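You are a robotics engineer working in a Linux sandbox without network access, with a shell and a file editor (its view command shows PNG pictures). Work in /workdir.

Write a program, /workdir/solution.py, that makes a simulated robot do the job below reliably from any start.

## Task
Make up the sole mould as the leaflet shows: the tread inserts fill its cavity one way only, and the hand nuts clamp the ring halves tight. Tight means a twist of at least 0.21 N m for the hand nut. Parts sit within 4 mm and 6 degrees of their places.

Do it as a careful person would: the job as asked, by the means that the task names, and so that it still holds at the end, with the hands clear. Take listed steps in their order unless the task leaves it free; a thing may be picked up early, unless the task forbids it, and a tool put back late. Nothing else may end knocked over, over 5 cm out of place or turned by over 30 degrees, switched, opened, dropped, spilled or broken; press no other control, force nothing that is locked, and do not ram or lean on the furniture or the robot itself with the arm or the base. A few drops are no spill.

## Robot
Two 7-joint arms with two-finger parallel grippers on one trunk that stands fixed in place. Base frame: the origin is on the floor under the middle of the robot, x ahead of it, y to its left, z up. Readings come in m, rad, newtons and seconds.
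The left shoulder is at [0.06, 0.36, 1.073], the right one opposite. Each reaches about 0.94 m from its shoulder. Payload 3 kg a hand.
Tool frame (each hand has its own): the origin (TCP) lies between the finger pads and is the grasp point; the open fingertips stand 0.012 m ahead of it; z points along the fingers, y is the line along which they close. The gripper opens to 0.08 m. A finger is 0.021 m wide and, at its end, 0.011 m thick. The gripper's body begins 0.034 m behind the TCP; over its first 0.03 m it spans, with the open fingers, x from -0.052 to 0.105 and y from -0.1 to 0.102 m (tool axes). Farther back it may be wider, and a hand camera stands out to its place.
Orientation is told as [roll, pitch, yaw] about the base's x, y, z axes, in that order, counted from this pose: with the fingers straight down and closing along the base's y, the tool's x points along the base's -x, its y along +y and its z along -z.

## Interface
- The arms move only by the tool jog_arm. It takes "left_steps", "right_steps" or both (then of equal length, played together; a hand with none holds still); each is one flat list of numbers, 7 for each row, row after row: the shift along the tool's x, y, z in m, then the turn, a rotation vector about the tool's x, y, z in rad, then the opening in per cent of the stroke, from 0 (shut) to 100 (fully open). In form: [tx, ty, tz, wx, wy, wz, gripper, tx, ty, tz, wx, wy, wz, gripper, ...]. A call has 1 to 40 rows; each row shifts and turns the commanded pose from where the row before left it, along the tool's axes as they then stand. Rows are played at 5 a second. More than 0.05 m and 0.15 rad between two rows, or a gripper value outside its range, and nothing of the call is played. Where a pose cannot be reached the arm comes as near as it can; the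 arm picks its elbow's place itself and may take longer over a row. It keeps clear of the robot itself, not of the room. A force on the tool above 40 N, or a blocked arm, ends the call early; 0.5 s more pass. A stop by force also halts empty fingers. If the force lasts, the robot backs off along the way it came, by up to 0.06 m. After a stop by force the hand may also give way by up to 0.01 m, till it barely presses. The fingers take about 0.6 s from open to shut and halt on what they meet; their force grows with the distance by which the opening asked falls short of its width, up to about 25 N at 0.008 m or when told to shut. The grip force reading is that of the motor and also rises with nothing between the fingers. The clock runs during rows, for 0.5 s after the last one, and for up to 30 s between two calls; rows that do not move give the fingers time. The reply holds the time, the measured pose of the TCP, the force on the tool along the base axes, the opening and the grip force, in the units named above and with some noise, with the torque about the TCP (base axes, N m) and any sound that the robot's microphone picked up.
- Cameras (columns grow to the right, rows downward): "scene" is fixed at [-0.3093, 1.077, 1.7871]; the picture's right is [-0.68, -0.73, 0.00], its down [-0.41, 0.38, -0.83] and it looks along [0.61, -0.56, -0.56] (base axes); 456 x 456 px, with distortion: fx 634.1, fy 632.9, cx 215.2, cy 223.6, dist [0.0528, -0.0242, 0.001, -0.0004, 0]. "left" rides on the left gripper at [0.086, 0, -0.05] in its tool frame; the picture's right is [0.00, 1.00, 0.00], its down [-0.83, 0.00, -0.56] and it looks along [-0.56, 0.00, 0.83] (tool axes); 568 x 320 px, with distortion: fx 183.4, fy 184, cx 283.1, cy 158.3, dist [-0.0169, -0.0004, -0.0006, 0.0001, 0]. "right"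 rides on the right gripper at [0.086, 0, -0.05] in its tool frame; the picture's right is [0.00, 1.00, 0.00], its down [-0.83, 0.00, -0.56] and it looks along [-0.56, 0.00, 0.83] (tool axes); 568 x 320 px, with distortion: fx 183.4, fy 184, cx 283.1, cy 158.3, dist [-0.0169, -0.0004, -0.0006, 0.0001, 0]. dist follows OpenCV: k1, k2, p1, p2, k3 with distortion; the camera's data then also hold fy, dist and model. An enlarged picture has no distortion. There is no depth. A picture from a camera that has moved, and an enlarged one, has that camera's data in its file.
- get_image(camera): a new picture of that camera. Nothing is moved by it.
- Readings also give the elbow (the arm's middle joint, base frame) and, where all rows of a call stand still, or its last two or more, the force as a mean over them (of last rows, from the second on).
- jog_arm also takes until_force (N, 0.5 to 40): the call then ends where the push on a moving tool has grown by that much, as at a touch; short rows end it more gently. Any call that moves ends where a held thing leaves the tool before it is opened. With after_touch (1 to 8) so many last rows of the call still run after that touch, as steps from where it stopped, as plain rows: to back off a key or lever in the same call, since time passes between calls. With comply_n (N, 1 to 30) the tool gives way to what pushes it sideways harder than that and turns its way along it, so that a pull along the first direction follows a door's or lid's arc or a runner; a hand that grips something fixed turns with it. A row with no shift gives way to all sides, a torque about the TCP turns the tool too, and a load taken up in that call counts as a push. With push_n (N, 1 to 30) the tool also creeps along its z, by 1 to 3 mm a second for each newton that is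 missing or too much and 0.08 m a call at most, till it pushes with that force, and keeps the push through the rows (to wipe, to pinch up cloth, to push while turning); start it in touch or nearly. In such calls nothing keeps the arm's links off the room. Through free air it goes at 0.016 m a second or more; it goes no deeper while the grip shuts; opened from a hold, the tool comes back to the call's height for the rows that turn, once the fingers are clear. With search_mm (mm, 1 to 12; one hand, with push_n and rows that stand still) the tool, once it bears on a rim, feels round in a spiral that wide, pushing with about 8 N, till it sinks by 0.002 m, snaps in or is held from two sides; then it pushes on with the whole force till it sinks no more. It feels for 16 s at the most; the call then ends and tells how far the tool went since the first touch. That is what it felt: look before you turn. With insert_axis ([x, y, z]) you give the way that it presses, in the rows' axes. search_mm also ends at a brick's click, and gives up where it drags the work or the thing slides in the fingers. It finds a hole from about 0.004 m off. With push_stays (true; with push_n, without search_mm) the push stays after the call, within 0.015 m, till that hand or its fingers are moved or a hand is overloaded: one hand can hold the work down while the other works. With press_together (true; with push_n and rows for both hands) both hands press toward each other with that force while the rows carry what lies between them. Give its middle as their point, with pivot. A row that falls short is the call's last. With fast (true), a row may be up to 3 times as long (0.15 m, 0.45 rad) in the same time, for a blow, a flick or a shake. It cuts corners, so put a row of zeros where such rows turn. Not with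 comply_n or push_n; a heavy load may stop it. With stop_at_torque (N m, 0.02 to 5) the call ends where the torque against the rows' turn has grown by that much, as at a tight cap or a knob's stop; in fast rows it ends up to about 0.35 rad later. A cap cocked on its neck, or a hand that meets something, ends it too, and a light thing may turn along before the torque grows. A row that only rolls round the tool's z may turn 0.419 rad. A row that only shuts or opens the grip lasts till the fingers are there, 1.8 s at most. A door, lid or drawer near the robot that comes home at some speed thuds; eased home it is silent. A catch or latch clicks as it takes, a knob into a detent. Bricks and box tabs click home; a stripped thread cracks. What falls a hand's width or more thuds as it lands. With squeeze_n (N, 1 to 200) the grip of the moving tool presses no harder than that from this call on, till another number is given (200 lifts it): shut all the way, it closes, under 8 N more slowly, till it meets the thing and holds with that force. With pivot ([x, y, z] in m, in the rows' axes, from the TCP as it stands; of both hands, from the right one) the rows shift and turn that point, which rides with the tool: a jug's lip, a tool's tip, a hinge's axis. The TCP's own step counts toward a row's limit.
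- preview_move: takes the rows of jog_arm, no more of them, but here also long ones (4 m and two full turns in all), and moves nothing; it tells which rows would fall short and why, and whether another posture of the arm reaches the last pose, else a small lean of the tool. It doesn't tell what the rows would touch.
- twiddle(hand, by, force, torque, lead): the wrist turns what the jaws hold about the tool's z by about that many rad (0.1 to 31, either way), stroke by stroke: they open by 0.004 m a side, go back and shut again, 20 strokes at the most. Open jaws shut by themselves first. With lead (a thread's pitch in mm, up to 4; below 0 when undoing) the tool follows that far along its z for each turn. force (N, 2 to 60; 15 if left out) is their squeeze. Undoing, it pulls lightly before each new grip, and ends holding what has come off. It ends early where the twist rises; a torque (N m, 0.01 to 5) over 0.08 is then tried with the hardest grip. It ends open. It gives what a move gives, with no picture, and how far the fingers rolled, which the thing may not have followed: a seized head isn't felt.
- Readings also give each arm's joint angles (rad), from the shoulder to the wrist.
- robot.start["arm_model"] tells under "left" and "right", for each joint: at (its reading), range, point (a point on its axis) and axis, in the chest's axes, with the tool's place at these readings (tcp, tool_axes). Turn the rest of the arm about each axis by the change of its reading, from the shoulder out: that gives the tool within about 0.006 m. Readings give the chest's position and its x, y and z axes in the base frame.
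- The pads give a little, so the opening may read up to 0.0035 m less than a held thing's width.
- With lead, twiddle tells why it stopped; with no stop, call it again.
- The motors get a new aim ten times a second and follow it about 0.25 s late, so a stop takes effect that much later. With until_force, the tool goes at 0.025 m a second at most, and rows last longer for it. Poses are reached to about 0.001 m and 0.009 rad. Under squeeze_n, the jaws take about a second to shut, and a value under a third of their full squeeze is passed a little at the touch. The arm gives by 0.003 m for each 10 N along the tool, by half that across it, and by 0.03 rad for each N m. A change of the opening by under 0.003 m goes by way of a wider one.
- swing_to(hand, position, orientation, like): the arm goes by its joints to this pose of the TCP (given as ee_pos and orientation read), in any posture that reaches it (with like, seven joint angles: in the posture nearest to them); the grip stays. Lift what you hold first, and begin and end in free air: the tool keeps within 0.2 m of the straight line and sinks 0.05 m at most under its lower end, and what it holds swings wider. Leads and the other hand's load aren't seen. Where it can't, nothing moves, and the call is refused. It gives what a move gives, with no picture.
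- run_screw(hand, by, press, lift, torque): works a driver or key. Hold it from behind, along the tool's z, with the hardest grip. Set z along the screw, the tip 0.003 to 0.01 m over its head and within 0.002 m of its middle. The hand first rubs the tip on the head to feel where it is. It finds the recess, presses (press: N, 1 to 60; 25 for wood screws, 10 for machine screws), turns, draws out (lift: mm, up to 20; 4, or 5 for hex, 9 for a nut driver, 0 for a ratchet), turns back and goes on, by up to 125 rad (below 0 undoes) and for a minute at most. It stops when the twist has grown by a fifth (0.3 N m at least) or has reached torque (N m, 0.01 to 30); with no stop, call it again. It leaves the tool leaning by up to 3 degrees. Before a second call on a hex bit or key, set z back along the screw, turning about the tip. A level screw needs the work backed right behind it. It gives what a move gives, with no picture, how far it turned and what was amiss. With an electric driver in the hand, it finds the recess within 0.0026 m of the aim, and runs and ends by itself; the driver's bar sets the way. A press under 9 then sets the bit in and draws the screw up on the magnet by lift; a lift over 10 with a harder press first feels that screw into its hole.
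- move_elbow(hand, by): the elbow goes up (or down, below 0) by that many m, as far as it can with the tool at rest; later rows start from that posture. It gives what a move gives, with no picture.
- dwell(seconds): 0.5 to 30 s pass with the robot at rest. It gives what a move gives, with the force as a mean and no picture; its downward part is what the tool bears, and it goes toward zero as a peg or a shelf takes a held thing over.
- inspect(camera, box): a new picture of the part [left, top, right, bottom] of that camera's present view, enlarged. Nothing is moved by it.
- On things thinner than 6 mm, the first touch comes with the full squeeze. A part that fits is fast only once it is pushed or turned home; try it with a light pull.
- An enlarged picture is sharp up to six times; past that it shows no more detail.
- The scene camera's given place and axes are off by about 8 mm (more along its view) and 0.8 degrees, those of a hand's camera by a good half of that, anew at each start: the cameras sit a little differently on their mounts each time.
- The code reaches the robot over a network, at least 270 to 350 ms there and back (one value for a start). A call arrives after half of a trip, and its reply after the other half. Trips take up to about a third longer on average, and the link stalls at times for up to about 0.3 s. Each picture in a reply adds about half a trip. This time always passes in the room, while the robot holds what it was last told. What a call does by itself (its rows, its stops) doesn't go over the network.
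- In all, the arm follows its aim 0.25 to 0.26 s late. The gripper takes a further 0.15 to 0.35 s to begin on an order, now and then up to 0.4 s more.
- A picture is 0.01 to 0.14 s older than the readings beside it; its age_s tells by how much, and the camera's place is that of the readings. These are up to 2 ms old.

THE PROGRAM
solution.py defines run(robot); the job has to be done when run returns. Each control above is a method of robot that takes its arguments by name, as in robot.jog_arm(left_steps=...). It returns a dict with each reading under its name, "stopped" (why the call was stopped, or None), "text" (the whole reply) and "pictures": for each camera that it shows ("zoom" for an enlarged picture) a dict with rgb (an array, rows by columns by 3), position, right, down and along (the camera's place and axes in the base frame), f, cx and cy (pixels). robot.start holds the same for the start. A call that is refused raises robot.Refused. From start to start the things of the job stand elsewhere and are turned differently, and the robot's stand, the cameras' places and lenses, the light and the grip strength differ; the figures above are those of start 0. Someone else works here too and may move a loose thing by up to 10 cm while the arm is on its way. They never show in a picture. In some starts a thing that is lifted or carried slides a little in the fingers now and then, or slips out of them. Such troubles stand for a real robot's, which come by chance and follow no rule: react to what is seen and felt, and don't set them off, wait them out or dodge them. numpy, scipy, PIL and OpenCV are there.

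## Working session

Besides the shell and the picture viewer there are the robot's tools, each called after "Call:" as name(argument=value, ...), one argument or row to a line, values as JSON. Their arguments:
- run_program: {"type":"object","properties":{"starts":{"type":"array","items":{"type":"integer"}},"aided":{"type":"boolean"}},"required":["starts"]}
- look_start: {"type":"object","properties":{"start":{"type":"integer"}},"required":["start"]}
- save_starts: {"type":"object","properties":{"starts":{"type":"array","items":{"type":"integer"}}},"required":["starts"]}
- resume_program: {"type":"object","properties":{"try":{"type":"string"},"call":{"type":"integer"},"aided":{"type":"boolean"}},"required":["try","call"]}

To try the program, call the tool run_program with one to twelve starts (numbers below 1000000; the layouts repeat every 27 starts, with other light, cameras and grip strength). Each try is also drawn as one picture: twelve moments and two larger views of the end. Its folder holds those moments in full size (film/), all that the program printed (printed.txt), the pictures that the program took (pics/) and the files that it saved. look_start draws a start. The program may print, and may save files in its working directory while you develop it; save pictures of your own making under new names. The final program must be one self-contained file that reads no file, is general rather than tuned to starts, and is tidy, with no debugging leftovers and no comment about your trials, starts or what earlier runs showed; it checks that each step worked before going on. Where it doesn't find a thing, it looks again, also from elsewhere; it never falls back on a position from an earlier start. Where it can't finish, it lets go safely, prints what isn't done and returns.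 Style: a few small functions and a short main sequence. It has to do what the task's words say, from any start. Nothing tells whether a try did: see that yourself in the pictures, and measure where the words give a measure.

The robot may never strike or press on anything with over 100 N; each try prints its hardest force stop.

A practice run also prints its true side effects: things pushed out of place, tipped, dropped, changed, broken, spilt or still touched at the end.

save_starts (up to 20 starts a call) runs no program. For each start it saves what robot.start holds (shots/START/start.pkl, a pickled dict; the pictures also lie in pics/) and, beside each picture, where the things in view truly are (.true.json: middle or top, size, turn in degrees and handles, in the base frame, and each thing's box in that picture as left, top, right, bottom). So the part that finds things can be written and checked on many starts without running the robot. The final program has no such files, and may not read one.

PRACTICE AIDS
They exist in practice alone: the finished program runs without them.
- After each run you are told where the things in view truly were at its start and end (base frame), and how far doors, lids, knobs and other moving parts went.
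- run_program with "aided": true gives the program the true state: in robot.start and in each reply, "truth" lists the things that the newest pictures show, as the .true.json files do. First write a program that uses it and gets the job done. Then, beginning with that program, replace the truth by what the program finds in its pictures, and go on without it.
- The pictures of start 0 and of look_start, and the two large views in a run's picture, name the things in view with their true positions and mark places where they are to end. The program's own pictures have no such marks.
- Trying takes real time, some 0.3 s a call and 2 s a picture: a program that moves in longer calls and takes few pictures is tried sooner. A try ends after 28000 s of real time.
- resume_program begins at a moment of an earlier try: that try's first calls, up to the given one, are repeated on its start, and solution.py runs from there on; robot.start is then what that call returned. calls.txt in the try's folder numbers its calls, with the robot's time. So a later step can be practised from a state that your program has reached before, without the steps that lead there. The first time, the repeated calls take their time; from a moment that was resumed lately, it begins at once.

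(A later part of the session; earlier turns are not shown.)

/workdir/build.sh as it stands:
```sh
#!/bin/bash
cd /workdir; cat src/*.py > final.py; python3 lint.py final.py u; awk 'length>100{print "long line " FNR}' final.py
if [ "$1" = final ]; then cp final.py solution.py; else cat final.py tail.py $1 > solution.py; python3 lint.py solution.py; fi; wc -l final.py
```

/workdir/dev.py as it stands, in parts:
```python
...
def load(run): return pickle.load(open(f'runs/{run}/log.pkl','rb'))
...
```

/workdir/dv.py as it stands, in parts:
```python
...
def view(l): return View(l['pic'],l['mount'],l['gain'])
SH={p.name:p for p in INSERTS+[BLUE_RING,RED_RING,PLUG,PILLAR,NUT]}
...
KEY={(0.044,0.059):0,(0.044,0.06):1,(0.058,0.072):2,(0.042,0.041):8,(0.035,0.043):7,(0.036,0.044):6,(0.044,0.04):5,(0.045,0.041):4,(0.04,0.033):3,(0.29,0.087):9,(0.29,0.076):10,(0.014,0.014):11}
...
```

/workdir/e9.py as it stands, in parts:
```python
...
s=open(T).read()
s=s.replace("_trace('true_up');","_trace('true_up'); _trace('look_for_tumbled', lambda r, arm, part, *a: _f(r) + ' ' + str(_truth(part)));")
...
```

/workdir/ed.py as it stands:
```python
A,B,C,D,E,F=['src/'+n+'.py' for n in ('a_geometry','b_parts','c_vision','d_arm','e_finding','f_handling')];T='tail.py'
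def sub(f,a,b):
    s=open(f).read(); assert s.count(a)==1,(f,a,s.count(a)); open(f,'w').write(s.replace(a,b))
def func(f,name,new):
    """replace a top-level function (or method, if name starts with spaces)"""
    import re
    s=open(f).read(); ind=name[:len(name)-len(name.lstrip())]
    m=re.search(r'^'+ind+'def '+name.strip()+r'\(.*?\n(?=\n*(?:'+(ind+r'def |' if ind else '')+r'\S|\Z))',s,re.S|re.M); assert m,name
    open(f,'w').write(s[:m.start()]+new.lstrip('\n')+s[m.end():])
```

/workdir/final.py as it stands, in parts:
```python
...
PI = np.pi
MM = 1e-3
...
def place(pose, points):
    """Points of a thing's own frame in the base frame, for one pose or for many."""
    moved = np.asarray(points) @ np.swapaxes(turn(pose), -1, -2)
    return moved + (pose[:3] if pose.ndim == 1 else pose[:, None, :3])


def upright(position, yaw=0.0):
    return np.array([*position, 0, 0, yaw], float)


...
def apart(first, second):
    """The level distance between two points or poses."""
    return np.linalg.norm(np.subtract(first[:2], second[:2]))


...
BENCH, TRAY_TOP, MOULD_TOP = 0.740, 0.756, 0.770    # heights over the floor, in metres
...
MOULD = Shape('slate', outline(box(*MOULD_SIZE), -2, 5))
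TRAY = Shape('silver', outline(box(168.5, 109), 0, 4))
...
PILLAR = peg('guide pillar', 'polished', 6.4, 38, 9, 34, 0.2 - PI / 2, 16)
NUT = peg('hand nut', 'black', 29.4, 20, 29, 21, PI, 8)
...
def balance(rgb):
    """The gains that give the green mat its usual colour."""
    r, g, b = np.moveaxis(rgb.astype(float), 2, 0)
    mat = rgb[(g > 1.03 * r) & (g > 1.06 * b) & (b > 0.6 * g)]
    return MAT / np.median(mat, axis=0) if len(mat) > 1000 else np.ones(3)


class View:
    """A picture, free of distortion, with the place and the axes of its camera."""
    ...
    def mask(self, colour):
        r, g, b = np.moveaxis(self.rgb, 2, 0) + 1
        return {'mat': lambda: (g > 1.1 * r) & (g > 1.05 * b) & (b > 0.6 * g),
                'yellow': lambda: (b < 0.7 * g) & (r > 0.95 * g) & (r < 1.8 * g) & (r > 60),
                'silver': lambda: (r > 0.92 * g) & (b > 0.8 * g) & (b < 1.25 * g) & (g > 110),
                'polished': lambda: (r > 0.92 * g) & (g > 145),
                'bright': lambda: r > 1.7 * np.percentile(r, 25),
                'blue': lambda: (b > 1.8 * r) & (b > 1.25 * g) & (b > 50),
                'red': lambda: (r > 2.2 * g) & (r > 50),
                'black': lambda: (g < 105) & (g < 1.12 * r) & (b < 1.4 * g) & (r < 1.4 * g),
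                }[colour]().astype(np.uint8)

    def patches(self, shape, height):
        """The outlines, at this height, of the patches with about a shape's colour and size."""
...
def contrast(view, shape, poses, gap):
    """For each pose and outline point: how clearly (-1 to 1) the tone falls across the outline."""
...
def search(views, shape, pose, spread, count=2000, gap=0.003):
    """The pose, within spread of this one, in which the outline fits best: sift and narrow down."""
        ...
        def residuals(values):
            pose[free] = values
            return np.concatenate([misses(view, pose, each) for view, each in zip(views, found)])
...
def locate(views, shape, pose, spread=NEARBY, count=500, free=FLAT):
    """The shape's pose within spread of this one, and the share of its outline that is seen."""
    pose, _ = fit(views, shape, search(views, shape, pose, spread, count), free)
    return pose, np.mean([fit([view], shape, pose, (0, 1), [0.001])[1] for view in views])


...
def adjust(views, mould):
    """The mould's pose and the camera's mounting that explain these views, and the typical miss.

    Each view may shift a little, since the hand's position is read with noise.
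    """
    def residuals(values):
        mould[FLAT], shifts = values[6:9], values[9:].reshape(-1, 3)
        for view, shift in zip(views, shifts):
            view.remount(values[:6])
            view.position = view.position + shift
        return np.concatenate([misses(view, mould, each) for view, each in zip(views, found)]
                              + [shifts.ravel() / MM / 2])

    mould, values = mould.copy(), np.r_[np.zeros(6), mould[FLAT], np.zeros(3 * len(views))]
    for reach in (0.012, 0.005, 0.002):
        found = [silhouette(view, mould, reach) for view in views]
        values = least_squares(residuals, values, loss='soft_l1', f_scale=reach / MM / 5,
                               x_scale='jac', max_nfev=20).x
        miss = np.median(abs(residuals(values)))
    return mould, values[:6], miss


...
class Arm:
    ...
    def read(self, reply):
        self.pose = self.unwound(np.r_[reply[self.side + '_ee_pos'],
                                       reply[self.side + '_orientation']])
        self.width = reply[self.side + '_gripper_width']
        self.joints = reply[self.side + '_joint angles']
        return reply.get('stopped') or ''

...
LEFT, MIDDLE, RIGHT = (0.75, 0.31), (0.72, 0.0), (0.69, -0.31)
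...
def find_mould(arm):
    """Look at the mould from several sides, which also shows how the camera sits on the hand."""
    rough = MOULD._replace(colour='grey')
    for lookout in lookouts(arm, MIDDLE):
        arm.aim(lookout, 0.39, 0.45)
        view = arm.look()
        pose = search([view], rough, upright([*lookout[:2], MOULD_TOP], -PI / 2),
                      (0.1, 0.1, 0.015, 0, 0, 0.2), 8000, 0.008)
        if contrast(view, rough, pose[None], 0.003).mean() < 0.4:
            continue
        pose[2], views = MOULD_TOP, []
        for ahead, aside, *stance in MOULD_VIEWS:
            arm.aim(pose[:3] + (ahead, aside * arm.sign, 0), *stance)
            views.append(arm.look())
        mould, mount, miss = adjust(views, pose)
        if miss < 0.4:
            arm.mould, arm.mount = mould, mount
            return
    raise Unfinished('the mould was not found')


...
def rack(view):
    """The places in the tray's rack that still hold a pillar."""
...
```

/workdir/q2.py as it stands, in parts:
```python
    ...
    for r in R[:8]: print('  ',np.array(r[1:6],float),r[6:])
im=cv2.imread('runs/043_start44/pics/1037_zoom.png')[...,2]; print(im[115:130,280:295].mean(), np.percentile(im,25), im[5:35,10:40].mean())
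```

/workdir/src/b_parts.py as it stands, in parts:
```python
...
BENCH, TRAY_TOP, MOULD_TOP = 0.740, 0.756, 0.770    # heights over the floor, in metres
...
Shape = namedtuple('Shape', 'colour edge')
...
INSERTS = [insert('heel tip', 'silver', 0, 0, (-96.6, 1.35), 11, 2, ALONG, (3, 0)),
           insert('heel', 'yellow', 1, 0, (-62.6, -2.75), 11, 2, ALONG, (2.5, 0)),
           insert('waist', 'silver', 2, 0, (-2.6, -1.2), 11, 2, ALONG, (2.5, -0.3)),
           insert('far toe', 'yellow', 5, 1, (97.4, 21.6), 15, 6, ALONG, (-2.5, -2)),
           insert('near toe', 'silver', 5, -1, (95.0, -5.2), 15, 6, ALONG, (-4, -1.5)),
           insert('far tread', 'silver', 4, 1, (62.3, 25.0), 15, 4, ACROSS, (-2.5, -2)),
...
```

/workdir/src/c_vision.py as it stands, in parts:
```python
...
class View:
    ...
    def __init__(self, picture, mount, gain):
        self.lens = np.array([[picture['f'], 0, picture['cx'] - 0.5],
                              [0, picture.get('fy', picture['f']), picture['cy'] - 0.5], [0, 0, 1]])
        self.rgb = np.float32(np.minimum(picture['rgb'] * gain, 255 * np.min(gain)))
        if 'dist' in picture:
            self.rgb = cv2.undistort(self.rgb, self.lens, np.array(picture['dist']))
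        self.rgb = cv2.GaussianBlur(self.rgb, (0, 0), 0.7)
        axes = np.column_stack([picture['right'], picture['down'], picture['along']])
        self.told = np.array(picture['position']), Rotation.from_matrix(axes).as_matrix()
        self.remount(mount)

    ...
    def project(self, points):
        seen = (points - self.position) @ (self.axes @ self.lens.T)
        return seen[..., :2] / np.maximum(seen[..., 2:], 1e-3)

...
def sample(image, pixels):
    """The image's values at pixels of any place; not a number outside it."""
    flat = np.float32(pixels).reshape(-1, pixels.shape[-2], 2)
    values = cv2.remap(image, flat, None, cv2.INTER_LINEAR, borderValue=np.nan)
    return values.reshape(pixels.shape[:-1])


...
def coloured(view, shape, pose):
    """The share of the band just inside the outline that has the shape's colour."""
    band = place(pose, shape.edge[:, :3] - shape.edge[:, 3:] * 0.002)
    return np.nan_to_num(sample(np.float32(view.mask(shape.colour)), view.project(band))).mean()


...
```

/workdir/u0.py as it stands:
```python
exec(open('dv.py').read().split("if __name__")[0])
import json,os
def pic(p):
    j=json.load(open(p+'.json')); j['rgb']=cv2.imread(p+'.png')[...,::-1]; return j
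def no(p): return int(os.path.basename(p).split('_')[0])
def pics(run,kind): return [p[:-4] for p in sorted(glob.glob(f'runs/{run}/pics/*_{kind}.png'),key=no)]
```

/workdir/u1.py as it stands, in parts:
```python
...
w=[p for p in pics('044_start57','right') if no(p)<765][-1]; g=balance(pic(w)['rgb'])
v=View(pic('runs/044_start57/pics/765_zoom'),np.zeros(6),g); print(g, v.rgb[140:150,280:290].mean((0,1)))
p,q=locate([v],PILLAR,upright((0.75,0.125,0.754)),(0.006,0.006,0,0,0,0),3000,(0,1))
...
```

```bash
cd /workdir && cp -r src old/src_044 && cp final.py old/final_044.py && cat > u5.py <<'EOF'
from ed import *
sub(C,'''    """The gains that give the green mat its usual colour."""''','''    """The gains that give the green mat its usual colour, under a warm or a cold cast alike."""''')
sub(C,"mat = rgb[(g > 1.03 * r) & (g > 1.06 * b) & (b > 0.6 * g)]","mat = rgb[(g * g > 1.15 * r * b) & (r > 0.55 * g) & (b > 0.6 * g)]")
sub(C,"'silver': lambda: (r > 0.92 * g)","'silver': lambda: (r > 0.89 * g)")
sub(C,"'polished': lambda: (r > 0.92 * g) & (g > 145)","'polished': lambda: (r > 0.85 * g) & (g > 145)")
sub(C,'''    """The mould's pose and the camera's mounting that explain these views, and the typical miss.
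''','''    """The mould's pose and the camera's mounting that explain these views, and the share seen.
''')
sub(C,'''        miss = np.median(abs(residuals(values)))
    return mould, values[:6], miss
''','''        left = residuals(values)[:-3 * len(views)]
    return mould, values[:6], (abs(left) < 0.4).sum() / len(MOULD.edge) / len(views)
''')
sub(E,'''        mould, mount, miss = adjust(views, pose)
        if miss < 0.4:''','''        mould, mount, share = adjust(views, pose)
        if share > 0.15:''')
EOF
python3 u5.py && ./build.sh final && cat > u6.py <<'EOF'
exec(open('u0.py').read())
from multiprocessing import Pool
def one(a):
    run,side=a
    ps=[pic(p) for p in pics(run,side)[1:12]]
    views=[View(p,np.zeros(6),balance(p['rgb'])) for p in ps]
    rough=MOULD._replace(colour='grey')
    pose=search(views[:1],rough,upright([*MIDDLE,MOULD_TOP],-PI/2),(0.1,0.1,0.015,0,0,0.2),8000,0.008)
    c=contrast(views[0],rough,pose[None],0.003).mean(); pose[2]=MOULD_TOP
    mo,mt,sh=adjust(views[1:],pose)
    return run,side,round(c,2),mo[[0,1]]*1000,round(np.degrees(mo[5]),2),round(sh,2)
jobs=[(r[5:],s) for r in sorted(glob.glob('runs/04[34]*_start*')) for s in('left','right')]
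with Pool(os.cpu_count()) as P:
    for r in P.map(one,jobs): print(*r)
EOF
nproc; time OMP_NUM_THREADS=1 timeout 200 python3 u6.py
```

```text
unused: ['run']
1354 final.py
2
043_start20 left 0.48 [689.56   0.92] -90.12 0.39
043_start20 right 0.49 [689.61  -1.13] -90.37 0.43
043_start21 left 0.6 [690.05  -1.08] -90.2 0.59
043_start21 right 0.58 [690.38   0.69] -90.17 0.56
043_start22 left 0.51 [690.2    0.57] -89.93 0.49
043_start22 right 0.48 [689.23  -0.16] -89.83 0.43
043_start23 left 0.57 [689.95   0.95] -90.14 0.59
043_start23 right 0.57 [689.22  -0.06] -90.15 0.6
043_start24 left 0.62 [689.9   -0.76] -90.15 0.64
043_start24 right 0.62 [690.11   0.66] -90.03 0.63
043_start25 left 0.6 [690.28  -0.46] -90.36 0.62
043_start25 right 0.62 [690.39  -0.05] -90.12 0.61
043_start26 left 0.59 [689.36   1.18] -90.15 0.58
043_start26 right 0.54 [690.02  -0.98] -89.99 0.51
043_start43 left 0.59 [691.06   0.11] -89.97 0.57
043_start43 right 0.58 [689.88   0.76] -90.2 0.55
043_start44 left 0.58 [690.25   0.47] -90.05 0.63
043_start44 right 0.63 [689.     0.44] -90.14 0.63
043_start45 left 0.58 [689.08  -0.74] -90.11 0.61
043_start45 right 0.58 [690.67  -0.35] -89.94 0.62
043_start46 left 0.55 [689.28   0.19] -90.04 0.54
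043_start46 right 0.54 [690.04  -1.07] -90.19 0.52
043_start54 left 0.59 [690.55   0.52] -90.05 0.62
043_start54 right 0.59 [689.56   0.67] -90.17 0.56
044_start55 left 0.56 [690.58   0.64] -89.95 0.59
044_start55 right 0.61 [688.8    0.32] -90.2 0.64
044_start56 left 0.54 [689.81  -0.68] -90.04 0.6
044_start56 right 0.52 [690.68   0.25] -90.16 0.55
044_start57 left 0.58 [690.57   0.55] -90.1 0.59
044_start57 right 0.6 [689.3    0.66] -90.05 0.58
044_start58 left 0.62 [689.58   0.91] -90.04 0.62
044_start58 right 0.61 [689.14  -0.63] -90.28 0.6
044_start59 left 0.65 [690.34  -0.26] -89.99 0.6
044_start59 right 0.6 [690.03   0.45] -89.81 0.59
044_start60 left 0.57 [689.31  -0.11] -90.17 0.56
044_start60 right 0.63 [690.77  -1.02] -90.21 0.62
044_start61 left 0.56 [689.27  -0.17] -90.1 0.52
044_start61 right 0.55 [686.92   1.23] -90.2 0.45
044_start62 left 0.62 [691.27   0.67] -90.27 0.61
044_start62 right 0.61 [689.78   0.55] -90.05 0.63
044_start63 left 0.58 [689.17   1.15] -89.91 0.55
044_start63 right 0.6 [689.1   -0.82] -90.09 0.62
044_start64 left 0.62 [690.76  -0.13] -89.93 0.62
044_start64 right 0.6 [689.74   0.37] -89.9 0.6
044_start65 left 0.55 [689.96   0.35] -90.18 0.55
044_start65 right 0.52 [689.35   0.52] -90.17 0.56
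044_start66 left 0.6 [690.45   1.17] -90.27 0.6
044_start66 right 0.59 [689.17   0.16] -90.04 0.59
real	1m35.525s
user	2m48.317s
sys	0m12.314s
```

```bash
cd /workdir && cat > u7.py <<'EOF'
exec(open('u0.py').read())
V=[]
for p in [p[:-4] for p in sorted(glob.glob('shots/*/pics/000_right.png'))]:
    if '1056' in p: continue
    P=pic(p); g=balance(P['rgb']); rgb=np.minimum(P['rgb']*g,255*g.min())
    bs=np.array([t['box'] for t in json.load(open(p+'.true.json'))['things'] if 'box' in t and t['name'] in('guide pillar','size plug')])
    if len(bs)<5: continue
    l,tp,r,b=bs[:,0].min(),bs[:,1].min()-4,bs[:,2].max(),bs[:,3].max()
    px=rgb[tp:b,l:r].reshape(-1,3)+1; s=(px.max(1)<85)&(px[:,2]<1.5*px[:,1])
    if s.sum()>30:
        c=np.median(px[s],0); V.append((c[1]/c[0],c[2]/c[1],c[1],(px[s,1]<1.12*px[s,0]).mean()))
print(len(V)); print(np.percentile(V,[0,2,50,98,100],axis=0).T)
W={}
for r in sorted(glob.glob('runs/042_start*')+glob.glob('runs/041_start*')+glob.glob('runs/039_start*')):
    for l in pickle.load(open(r+'/log.pkl','rb')):
        if 'examine_peg' in l['tag'] and l.get('fits'):
            n,p0,p,q=l['fits'][0]
            if q<0.55: continue
            l['pic']['rgb']=cv2.imdecode(l['pic']['rgb'],1); v=view(l); part=SH[n]
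            band=v.project(place(p,part.edge[:,:3]-part.edge[:,3:]*0.002))
            c=np.array([np.nanmedian(sample(v.rgb[...,k].copy(),band[None])) for k in range(3)])+1
            W.setdefault(n,[]).append((q,coloured(v,part,p),c[1]/c[0],c[2]/c[1],c[1]))
for k,v in W.items(): print(k,len(v),'share col g/r b/g g'); print(np.percentile(v,[0,2,10,50,98,100],axis=0).T)
EOF
time python3 u7.py
```

```text
94
[[ 0.97  0.98  1.02  1.05  1.05]
 [ 0.92  0.93  0.99  1.03  1.04]
 [58.53 60.58 69.12 76.59 78.  ]
 [ 0.97  0.97  1.    1.    1.  ]]
size plug 74 share col g/r b/g g
[[  0.61   0.68   0.73   0.93   1.     1.  ]
 [  0.73   0.8    0.83   0.86   0.9    0.92]
 [  1.93   1.94   2.01   2.1    2.19   2.22]
 [  1.39   1.52   1.61   1.66   1.76   1.77]
 [101.59 103.03 105.36 117.64 170.84 190.69]]
guide pillar 230 share col g/r b/g g
[[  0.57   0.57   0.82   0.98   1.     1.  ]
 [  0.     0.     1.     1.     1.     1.  ]
 [  1.     1.     1.     1.     1.07   1.08]
 [  0.9    0.91   0.92   0.99   1.     1.  ]
 [ 72.81  86.88 184.33 215.93 265.74 270.71]]
hand nut 46 share col g/r b/g g
[[  0.68   0.68   0.7    0.73   0.8    0.8 ]
 [  0.94   0.99   1.     1.     1.     1.  ]
 [  1.01   1.01   1.01   1.03   1.06   1.06]
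 [  0.92   0.93   0.93   0.94   0.95   0.96]
 [ 55.98  59.63  65.09  71.25  98.72 102.58]]
real	0m11.125s
user	0m10.426s
sys	0m0.777s
```

```bash
cd /workdir && cat > u8.py <<'EOF'
exec(open('u0.py').read())
W={}
for r in sorted(glob.glob('runs/042_start*')+glob.glob('runs/041_start*')+glob.glob('runs/039_start*')+glob.glob('runs/038_start*')):
    if not os.path.exists(r+'/log.pkl'): continue
    for l in pickle.load(open(r+'/log.pkl','rb')):
        if not l.get('fits'): continue
        n,p0,p,q=max(l['fits'],key=lambda f:f[3])
        if n not in SH or q<0.42 or not SH[n].seat: continue
        step=[k for k in ('seen_down','examine_plate','approach','check_grip','plug_hole','look_near') if k in l['tag']]
        if not step: continue
        l['pic']['rgb']=cv2.imdecode(l['pic']['rgb'],1); v=view(l); part=SH[n]
        band=v.project(place(p,part.edge[:,:3]-part.edge[:,3:]*0.002))
        c=np.array([np.nanmedian(sample(v.rgb[...,k].copy(),band[None])) for k in range(3)])+1
        look=Shape('bright',part.edge) if part in INSERTS and step[0]=='seen_down' else part
        W.setdefault((part.colour,step[0]),[]).append((q,coloured(v,look,p),c[0]/c[1],c[2]/c[1],c[2]/c[0]))
for k,v in sorted(W.items()):
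    P=np.percentile(v,[0,3,50,100],axis=0).T
    print(k,len(v),'share',P[0],'col',P[1],'r/g',P[2],'b/g',P[3],'b/r',P[4])
EOF
time python3 u8.py
```

```text
('blue', 'check_grip') 23 share [0.72 0.72 0.79 0.86] col [0.74 0.75 0.87 0.89] r/g [0.53 0.53 0.55 0.58] b/g [1.72 1.72 1.78 1.85] b/r [2.97 3.02 3.22 3.44]
('blue', 'examine_plate') 23 share [0.96 0.96 0.98 0.98] col [0.99 0.99 1.   1.  ] r/g [0.46 0.46 0.48 0.49] b/g [1.61 1.63 1.73 1.84] b/r [3.34 3.37 3.64 4.  ]
('blue', 'look_near') 1 share [0.83 0.83 0.83 0.83] col [1. 1. 1. 1.] r/g [0.52 0.52 0.52 0.52] b/g [1.68 1.68 1.68 1.68] b/r [3.23 3.23 3.23 3.23]
('blue', 'seen_down') 23 share [0.5  0.51 0.78 0.88] col [0.78 0.81 0.88 0.93] r/g [0.47 0.47 0.5  0.57] b/g [1.42 1.55 1.72 1.83] b/r [2.67 2.84 3.46 3.84]
('red', 'check_grip') 23 share [0.63 0.65 0.75 0.84] col [0.31 0.32 0.77 0.91] r/g [2.14 2.17 2.96 3.35] b/g [0.93 0.93 0.94 0.97] b/r [0.28 0.28 0.33 0.44]
('red', 'examine_plate') 23 share [0.63 0.67 0.96 0.97] col [0.98 0.99 1.   1.  ] r/g [2.82 3.   3.72 3.96] b/g [0.91 0.92 0.96 0.98] b/r [0.24 0.24 0.26 0.34]
('red', 'look_near') 4 share [0.44 0.47 0.81 0.89] col [0.88 0.88 0.95 0.98] r/g [3.04 3.05 3.18 3.25] b/g [0.91 0.91 0.93 0.94] b/r [0.29 0.29 0.29 0.3 ]
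('red', 'seen_down') 23 share [0.52 0.62 0.83 0.91] col [0.82 0.85 0.97 0.98] r/g [2.98 3.05 3.52 3.84] b/g [0.89 0.9  0.92 0.95] b/r [0.24 0.24 0.26 0.31]
('silver', 'examine_plate') 158 share [0.45 0.47 0.91 0.99] col [0.85 0.89 1.   1.  ] r/g [0.93 0.95 0.98 1.  ] b/g [0.92 0.93 0.95 1.  ] b/r [0.94 0.95 0.98 1.03]
('silver', 'look_near') 50 share [0.49 0.49 0.7  0.95] col [0.76 0.92 0.99 1.  ] r/g [0.92 0.93 0.97 1.  ] b/g [0.94 0.96 0.99 1.  ] b/r [0.97 0.98 1.01 1.07]
('silver', 'plug_hole') 46 share [0.65 0.7  0.88 0.9 ] col [0.89 0.9  0.97 0.98] r/g [0.96 0.96 0.98 1.  ] b/g [0.92 0.92 0.96 1.  ] b/r [0.94 0.95 0.98 1.02]
('silver', 'seen_down') 360 share [0.43 0.62 0.83 0.99] col [0.   0.92 0.99 1.  ] r/g [0.93 0.95 0.99 1.  ] b/g [0.93 0.94 0.98 1.  ] b/r [0.95 0.96 1.   1.05]
('yellow', 'examine_plate') 121 share [0.47 0.51 0.92 0.98] col [0.02 0.15 1.   1.  ] r/g [0.95 0.98 1.05 1.26] b/g [0.21 0.21 0.34 0.9 ] b/r [0.17 0.17 0.32 0.91]
('yellow', 'look_near') 32 share [0.59 0.64 0.83 0.95] col [0.24 0.27 0.98 1.  ] r/g [0.93 0.94 1.   1.22] b/g [0.25 0.34 0.5  0.79] b/r [0.2 0.3 0.5 0.8]
('yellow', 'seen_down') 310 share [0.56 0.63 0.84 0.97] col [0.75 0.92 0.99 1.  ] r/g [0.93 1.   1.14 1.25] b/g [0.2  0.21 0.29 0.78] b/r [0.16 0.17 0.26 0.78]
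real	0m21.165s
user	0m20.340s
sys	0m0.983s
```

```bash
cd /workdir && cat > u9.py <<'EOF'
from ed import *
sub(C,"(b < 0.7 * g) & (r > 0.95 * g)","(b < 0.7 * g) & (r > 0.9 * g)")
sub(C,"(r > 2.2 * g) & (r > 50)","(r > 2 * g) & (r > 50)")
sub(C,"'black': lambda: (g < 105) & (g < 1.12 * r)","'black': lambda: (g < dark) & (g < 1.12 * r)")
sub(C,"""        r, g, b = np.moveaxis(self.rgb, 2, 0) + 1
""","""        r, g, b = np.moveaxis(self.rgb, 2, 0) + 1
        dark = np.clip(np.median(g) / 2, 105, 130)  # glare on the tray lightens the nuts too
""")
sub(E,"if share > 0.15:","if share > 0.25:")
sub(E,"pose[None], 0.003).mean() < 0.4:","pose[None], 0.003).mean() < 0.35:")
EOF
python3 u9.py && ./build.sh final && diff old/final_044.py final.py; cat > u10.py <<'EOF'
exec(open('u0.py').read())
g=balance(pic([p for p in pics('044_start57','right') if no(p)<765][-1])['rgb'])
v=View(pic('runs/044_start57/pics/765_zoom'),np.array([-0.74,-3.62,11.48,-1.92,2.14,8.49])*MM,g)
p,q=locate([v],PILLAR,upright((0.7494,0.1256,0.754)),(0.003,0.003,0,0,0,0),2000,(0,1)); print('57 seated pillar',q,coloured(v,PILLAR,p))
g=balance(pic([p for p in pics('043_start44','right') if no(p)<1037][-1])['rgb'])
v=View(pic('runs/043_start44/pics/1037_zoom'),np.zeros(6),g)
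p,q=locate([v],PILLAR,upright((0.63,-0.125,0.754)),(0.006,0.006,0,0,0,0),3000,(0,1)); print('44 empty hole',q,coloured(v,PILLAR,p))
# old against new masks: patches found in the whole pictures taken over the parts
old={}; exec(open('old/final_044.py').read(),old)
n=0;ch=[]
for run in sorted(glob.glob('runs/044_start*')):
    for side,parts in(('left',INSERTS[:3]+[BLUE_RING]),('right',[NUT,TRAY,RED_RING])):
        for p in pics(run[5:],side)[12:15]+pics(run[5:],side)[-2:]:
            P=pic(p); a=old['View'](P,np.zeros(6),old['balance'](P['rgb'])); b=View(P,np.zeros(6),balance(P['rgb']))
            for part in parts:
                A=[x.mean(0) for x in a.patches(part,0.755)]; B=[x.mean(0) for x in b.patches(part,0.755)]; n+=len(A)
                lost=[x[:2] for x in A if not any(apart(x,y)<0.004 for y in B)]; new=[x[:2] for x in B if not any(apart(x,y)<0.004 for y in A)]
                if lost or new: ch.append((p[5:],part.colour,'lost',np.array(lost).ravel(),'new',np.array(new).ravel()))
print(n,len(ch))
for c in ch[:40]: print(*c)
EOF
python3 u10.py
```

```text
unused: ['run']
1355 final.py
251c251
<     """The gains that give the green mat its usual colour."""
---
>     """The gains that give the green mat its usual colour, under a warm or a cold cast alike."""
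253c253
<     mat = rgb[(g > 1.03 * r) & (g > 1.06 * b) & (b > 0.6 * g)]
---
>     mat = rgb[(g * g > 1.15 * r * b) & (r > 0.55 * g) & (b > 0.6 * g)]
292a293
>         dark = np.clip(np.median(g) / 2, 105, 130)  # glare on the tray lightens the nuts too
294,296c295,297
<                 'yellow': lambda: (b < 0.7 * g) & (r > 0.95 * g) & (r < 1.8 * g) & (r > 60),
<                 'silver': lambda: (r > 0.92 * g) & (b > 0.8 * g) & (b < 1.25 * g) & (g > 110),
<                 'polished': lambda: (r > 0.92 * g) & (g > 145),
---
>                 'yellow': lambda: (b < 0.7 * g) & (r > 0.9 * g) & (r < 1.8 * g) & (r > 60),
>                 'silver': lambda: (r > 0.89 * g) & (b > 0.8 * g) & (b < 1.25 * g) & (g > 110),
>                 'polished': lambda: (r > 0.85 * g) & (g > 145),
299,300c300,301
<                 'red': lambda: (r > 2.2 * g) & (r > 50),
<                 'black': lambda: (g < 105) & (g < 1.12 * r) & (b < 1.4 * g) & (r < 1.4 * g),
---
>                 'red': lambda: (r > 2 * g) & (r > 50),
>                 'black': lambda: (g < dark) & (g < 1.12 * r) & (b < 1.4 * g) & (r < 1.4 * g),
435c436
<     """The mould's pose and the camera's mounting that explain these views, and the typical miss.
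---
>     """The mould's pose and the camera's mounting that explain these views, and the share seen.
452,453c453,454
<         miss = np.median(abs(residuals(values)))
<     return mould, values[:6], miss
---
>         left = residuals(values)[:-3 * len(views)]
>     return mould, values[:6], (abs(left) < 0.4).sum() / len(MOULD.edge) / len(views)
653c654
<         if contrast(view, rough, pose[None], 0.003).mean() < 0.4:
---
>         if contrast(view, rough, pose[None], 0.003).mean() < 0.35:
659,660c660,661
<         mould, mount, miss = adjust(views, pose)
<         if miss < 0.4:
---
>         mould, mount, share = adjust(views, pose)
>         if share > 0.25:
57 seated pillar 0.8409090909090909 1.0
44 empty hole 0.5227272727272727 0.0
1367 81
044_start55/pics/101_left silver lost [ 0.65 -0.24] new [ 0.66 -0.23]
044_start55/pics/101_left silver lost [] new [ 0.66 -0.23  0.93  0.31  0.62  0.32]
044_start55/pics/144_left silver lost [] new [ 0.65 -0.23]
044_start55/pics/144_left silver lost [] new [ 0.65 -0.23  0.93  0.31]
044_start55/pics/195_left silver lost [ 0.65 -0.24] new [ 0.66 -0.23]
044_start55/pics/195_left silver lost [] new [ 0.66 -0.23  0.62  0.32]
044_start55/pics/471_left silver lost [ 0.65 -0.23] new [ 0.65 -0.23]
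044_start55/pics/471_left silver lost [] new [ 0.65 -0.23  0.93  0.31]
044_start55/pics/649_right silver lost [ 0.66 -0.31] new [ 0.66 -0.32]
044_start56/pics/101_left silver lost [ 0.66 -0.23] new [ 0.66 -0.22]
044_start56/pics/101_left silver lost [ 0.66 -0.23] new [ 0.66 -0.22]
044_start56/pics/153_left silver lost [ 0.66 -0.23] new [ 0.66 -0.22]
044_start56/pics/153_left silver lost [ 0.66 -0.23] new [ 0.66 -0.22]
044_start56/pics/235_left silver lost [ 0.66 -0.24] new [ 0.66 -0.23]
044_start56/pics/235_left silver lost [ 0.66 -0.24] new [ 0.66 -0.23]
044_start57/pics/101_left silver lost [ 0.64 -0.24] new [ 0.66 -0.23]
044_start57/pics/101_left silver lost [] new [ 0.66 -0.23]
044_start57/pics/149_left silver lost [ 0.65 -0.24] new [ 0.66 -0.23]
044_start57/pics/149_left silver lost [] new [ 0.66 -0.23]
044_start57/pics/201_left silver lost [ 0.65 -0.24] new [ 0.66 -0.23]
044_start57/pics/201_left silver lost [] new [ 0.66 -0.23]
044_start57/pics/471_left silver lost [ 0.64 -0.24] new [ 0.66 -0.23]
044_start57/pics/471_left silver lost [] new [ 0.66 -0.23]
044_start57/pics/518_left silver lost [ 0.65 -0.24] new [ 0.66 -0.23]
044_start57/pics/518_left silver lost [] new [ 0.66 -0.23]
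044_start57/pics/627_right silver lost [ 0.67 -0.32] new [ 0.67 -0.32]
044_start57/pics/734_right silver lost [ 0.67 -0.32] new [ 0.67 -0.32]
044_start57/pics/1509_right silver lost [ 0.66 -0.33] new [ 0.67 -0.32]
044_start57/pics/1588_right silver lost [ 0.66 -0.32] new [ 0.67 -0.31]
044_start58/pics/101_left silver lost [ 0.65 -0.24] new [ 0.65 -0.24]
044_start58/pics/101_left silver lost [ 0.65 -0.24] new [ 0.65 -0.24]
044_start58/pics/144_left silver lost [ 0.65 -0.24] new [ 0.65 -0.23]
044_start58/pics/144_left silver lost [ 0.65 -0.24] new [ 0.65 -0.23]
044_start58/pics/191_left silver lost [ 0.63 -0.23] new [ 0.64 -0.23]
044_start58/pics/561_left silver lost [ 0.65 -0.24] new [ 0.66 -0.24]
044_start58/pics/561_left silver lost [ 0.65 -0.24] new [ 0.66 -0.24]
044_start58/pics/1028_right black lost [0.62 0.04] new [0.62 0.03]
044_start59/pics/101_left silver lost [0.73 0.12] new [0.72 0.35 0.75 0.27 0.72 0.11]
044_start59/pics/101_left silver lost [0.73 0.12] new [0.72 0.11 0.72 0.35 0.75 0.27]
044_start59/pics/107_left silver lost [0.62 0.45] new [0.62 0.45]
```

```bash
cd /workdir && cat > u11.py <<'EOF'
exec(open('u0.py').read())
old={}; exec(open('old/final_044.py').read(),old)
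res=[]
for run in sorted(glob.glob('runs/04[34]_start*')):
    for p in [p for p in pics(run[5:],'right')[12:] if abs(json.load(open(p+'.json'))['position'][0]-0.69)<0.01][:2]:
        P=pic(p); a=old['View'](P,np.zeros(6),old['balance'](P['rgb'])); b=View(P,np.zeros(6),balance(P['rgb']))
        A,B=old['rack'](a),rack(b)
        pa,pb=a.patches(TRAY,TRAY_TOP),b.patches(TRAY,TRAY_TOP)
        c=np.mean(B,0)[:2]-(0.028,0) if B else np.zeros(2)
        res.append((len(A),len(B),apart(A[0],B[0])*1000 if A and B else -1,apart(pa[0].mean(0),c)*1000 if pa else -1,apart(pb[0].mean(0),c)*1000 if pb else -1))
res=np.array(res); print(len(res)); print(np.percentile(res,[0,50,90,100],axis=0).T)
miss=[0,0];n=0
for p in [p[:-4] for p in sorted(glob.glob('shots/*/pics/000_left.png'))]:
    P=pic(p); vs=old['View'](P,np.zeros(6),old['balance'](P['rgb'])),View(P,np.zeros(6),balance(P['rgb']))
    for t in json.load(open(p+'.true.json'))['things']:
        i=KEY.get(tuple(t['size'][:2]))
        if i is None or i>8 or 'box' not in t or t['centre'][0]>0.85: continue
        n+=1
        for k,v in enumerate(vs): miss[k]+=not any(apart(x.mean(0),t['centre'])<0.02 for x in v.patches(INSERTS[i],0.748))
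print(n,miss)
EOF
time python3 u11.py
```

```text
46
[[  0.     4.     4.     4.  ]
 [  0.     4.     4.     4.  ]
 [ -1.     0.01   1.77   3.84]
 [  0.84   4.42   7.79 740.95]
 [  1.14   4.33   7.59 740.71]]
794 [3, 5]
real	1m3.599s
user	1m1.629s
sys	0m6.439s
```

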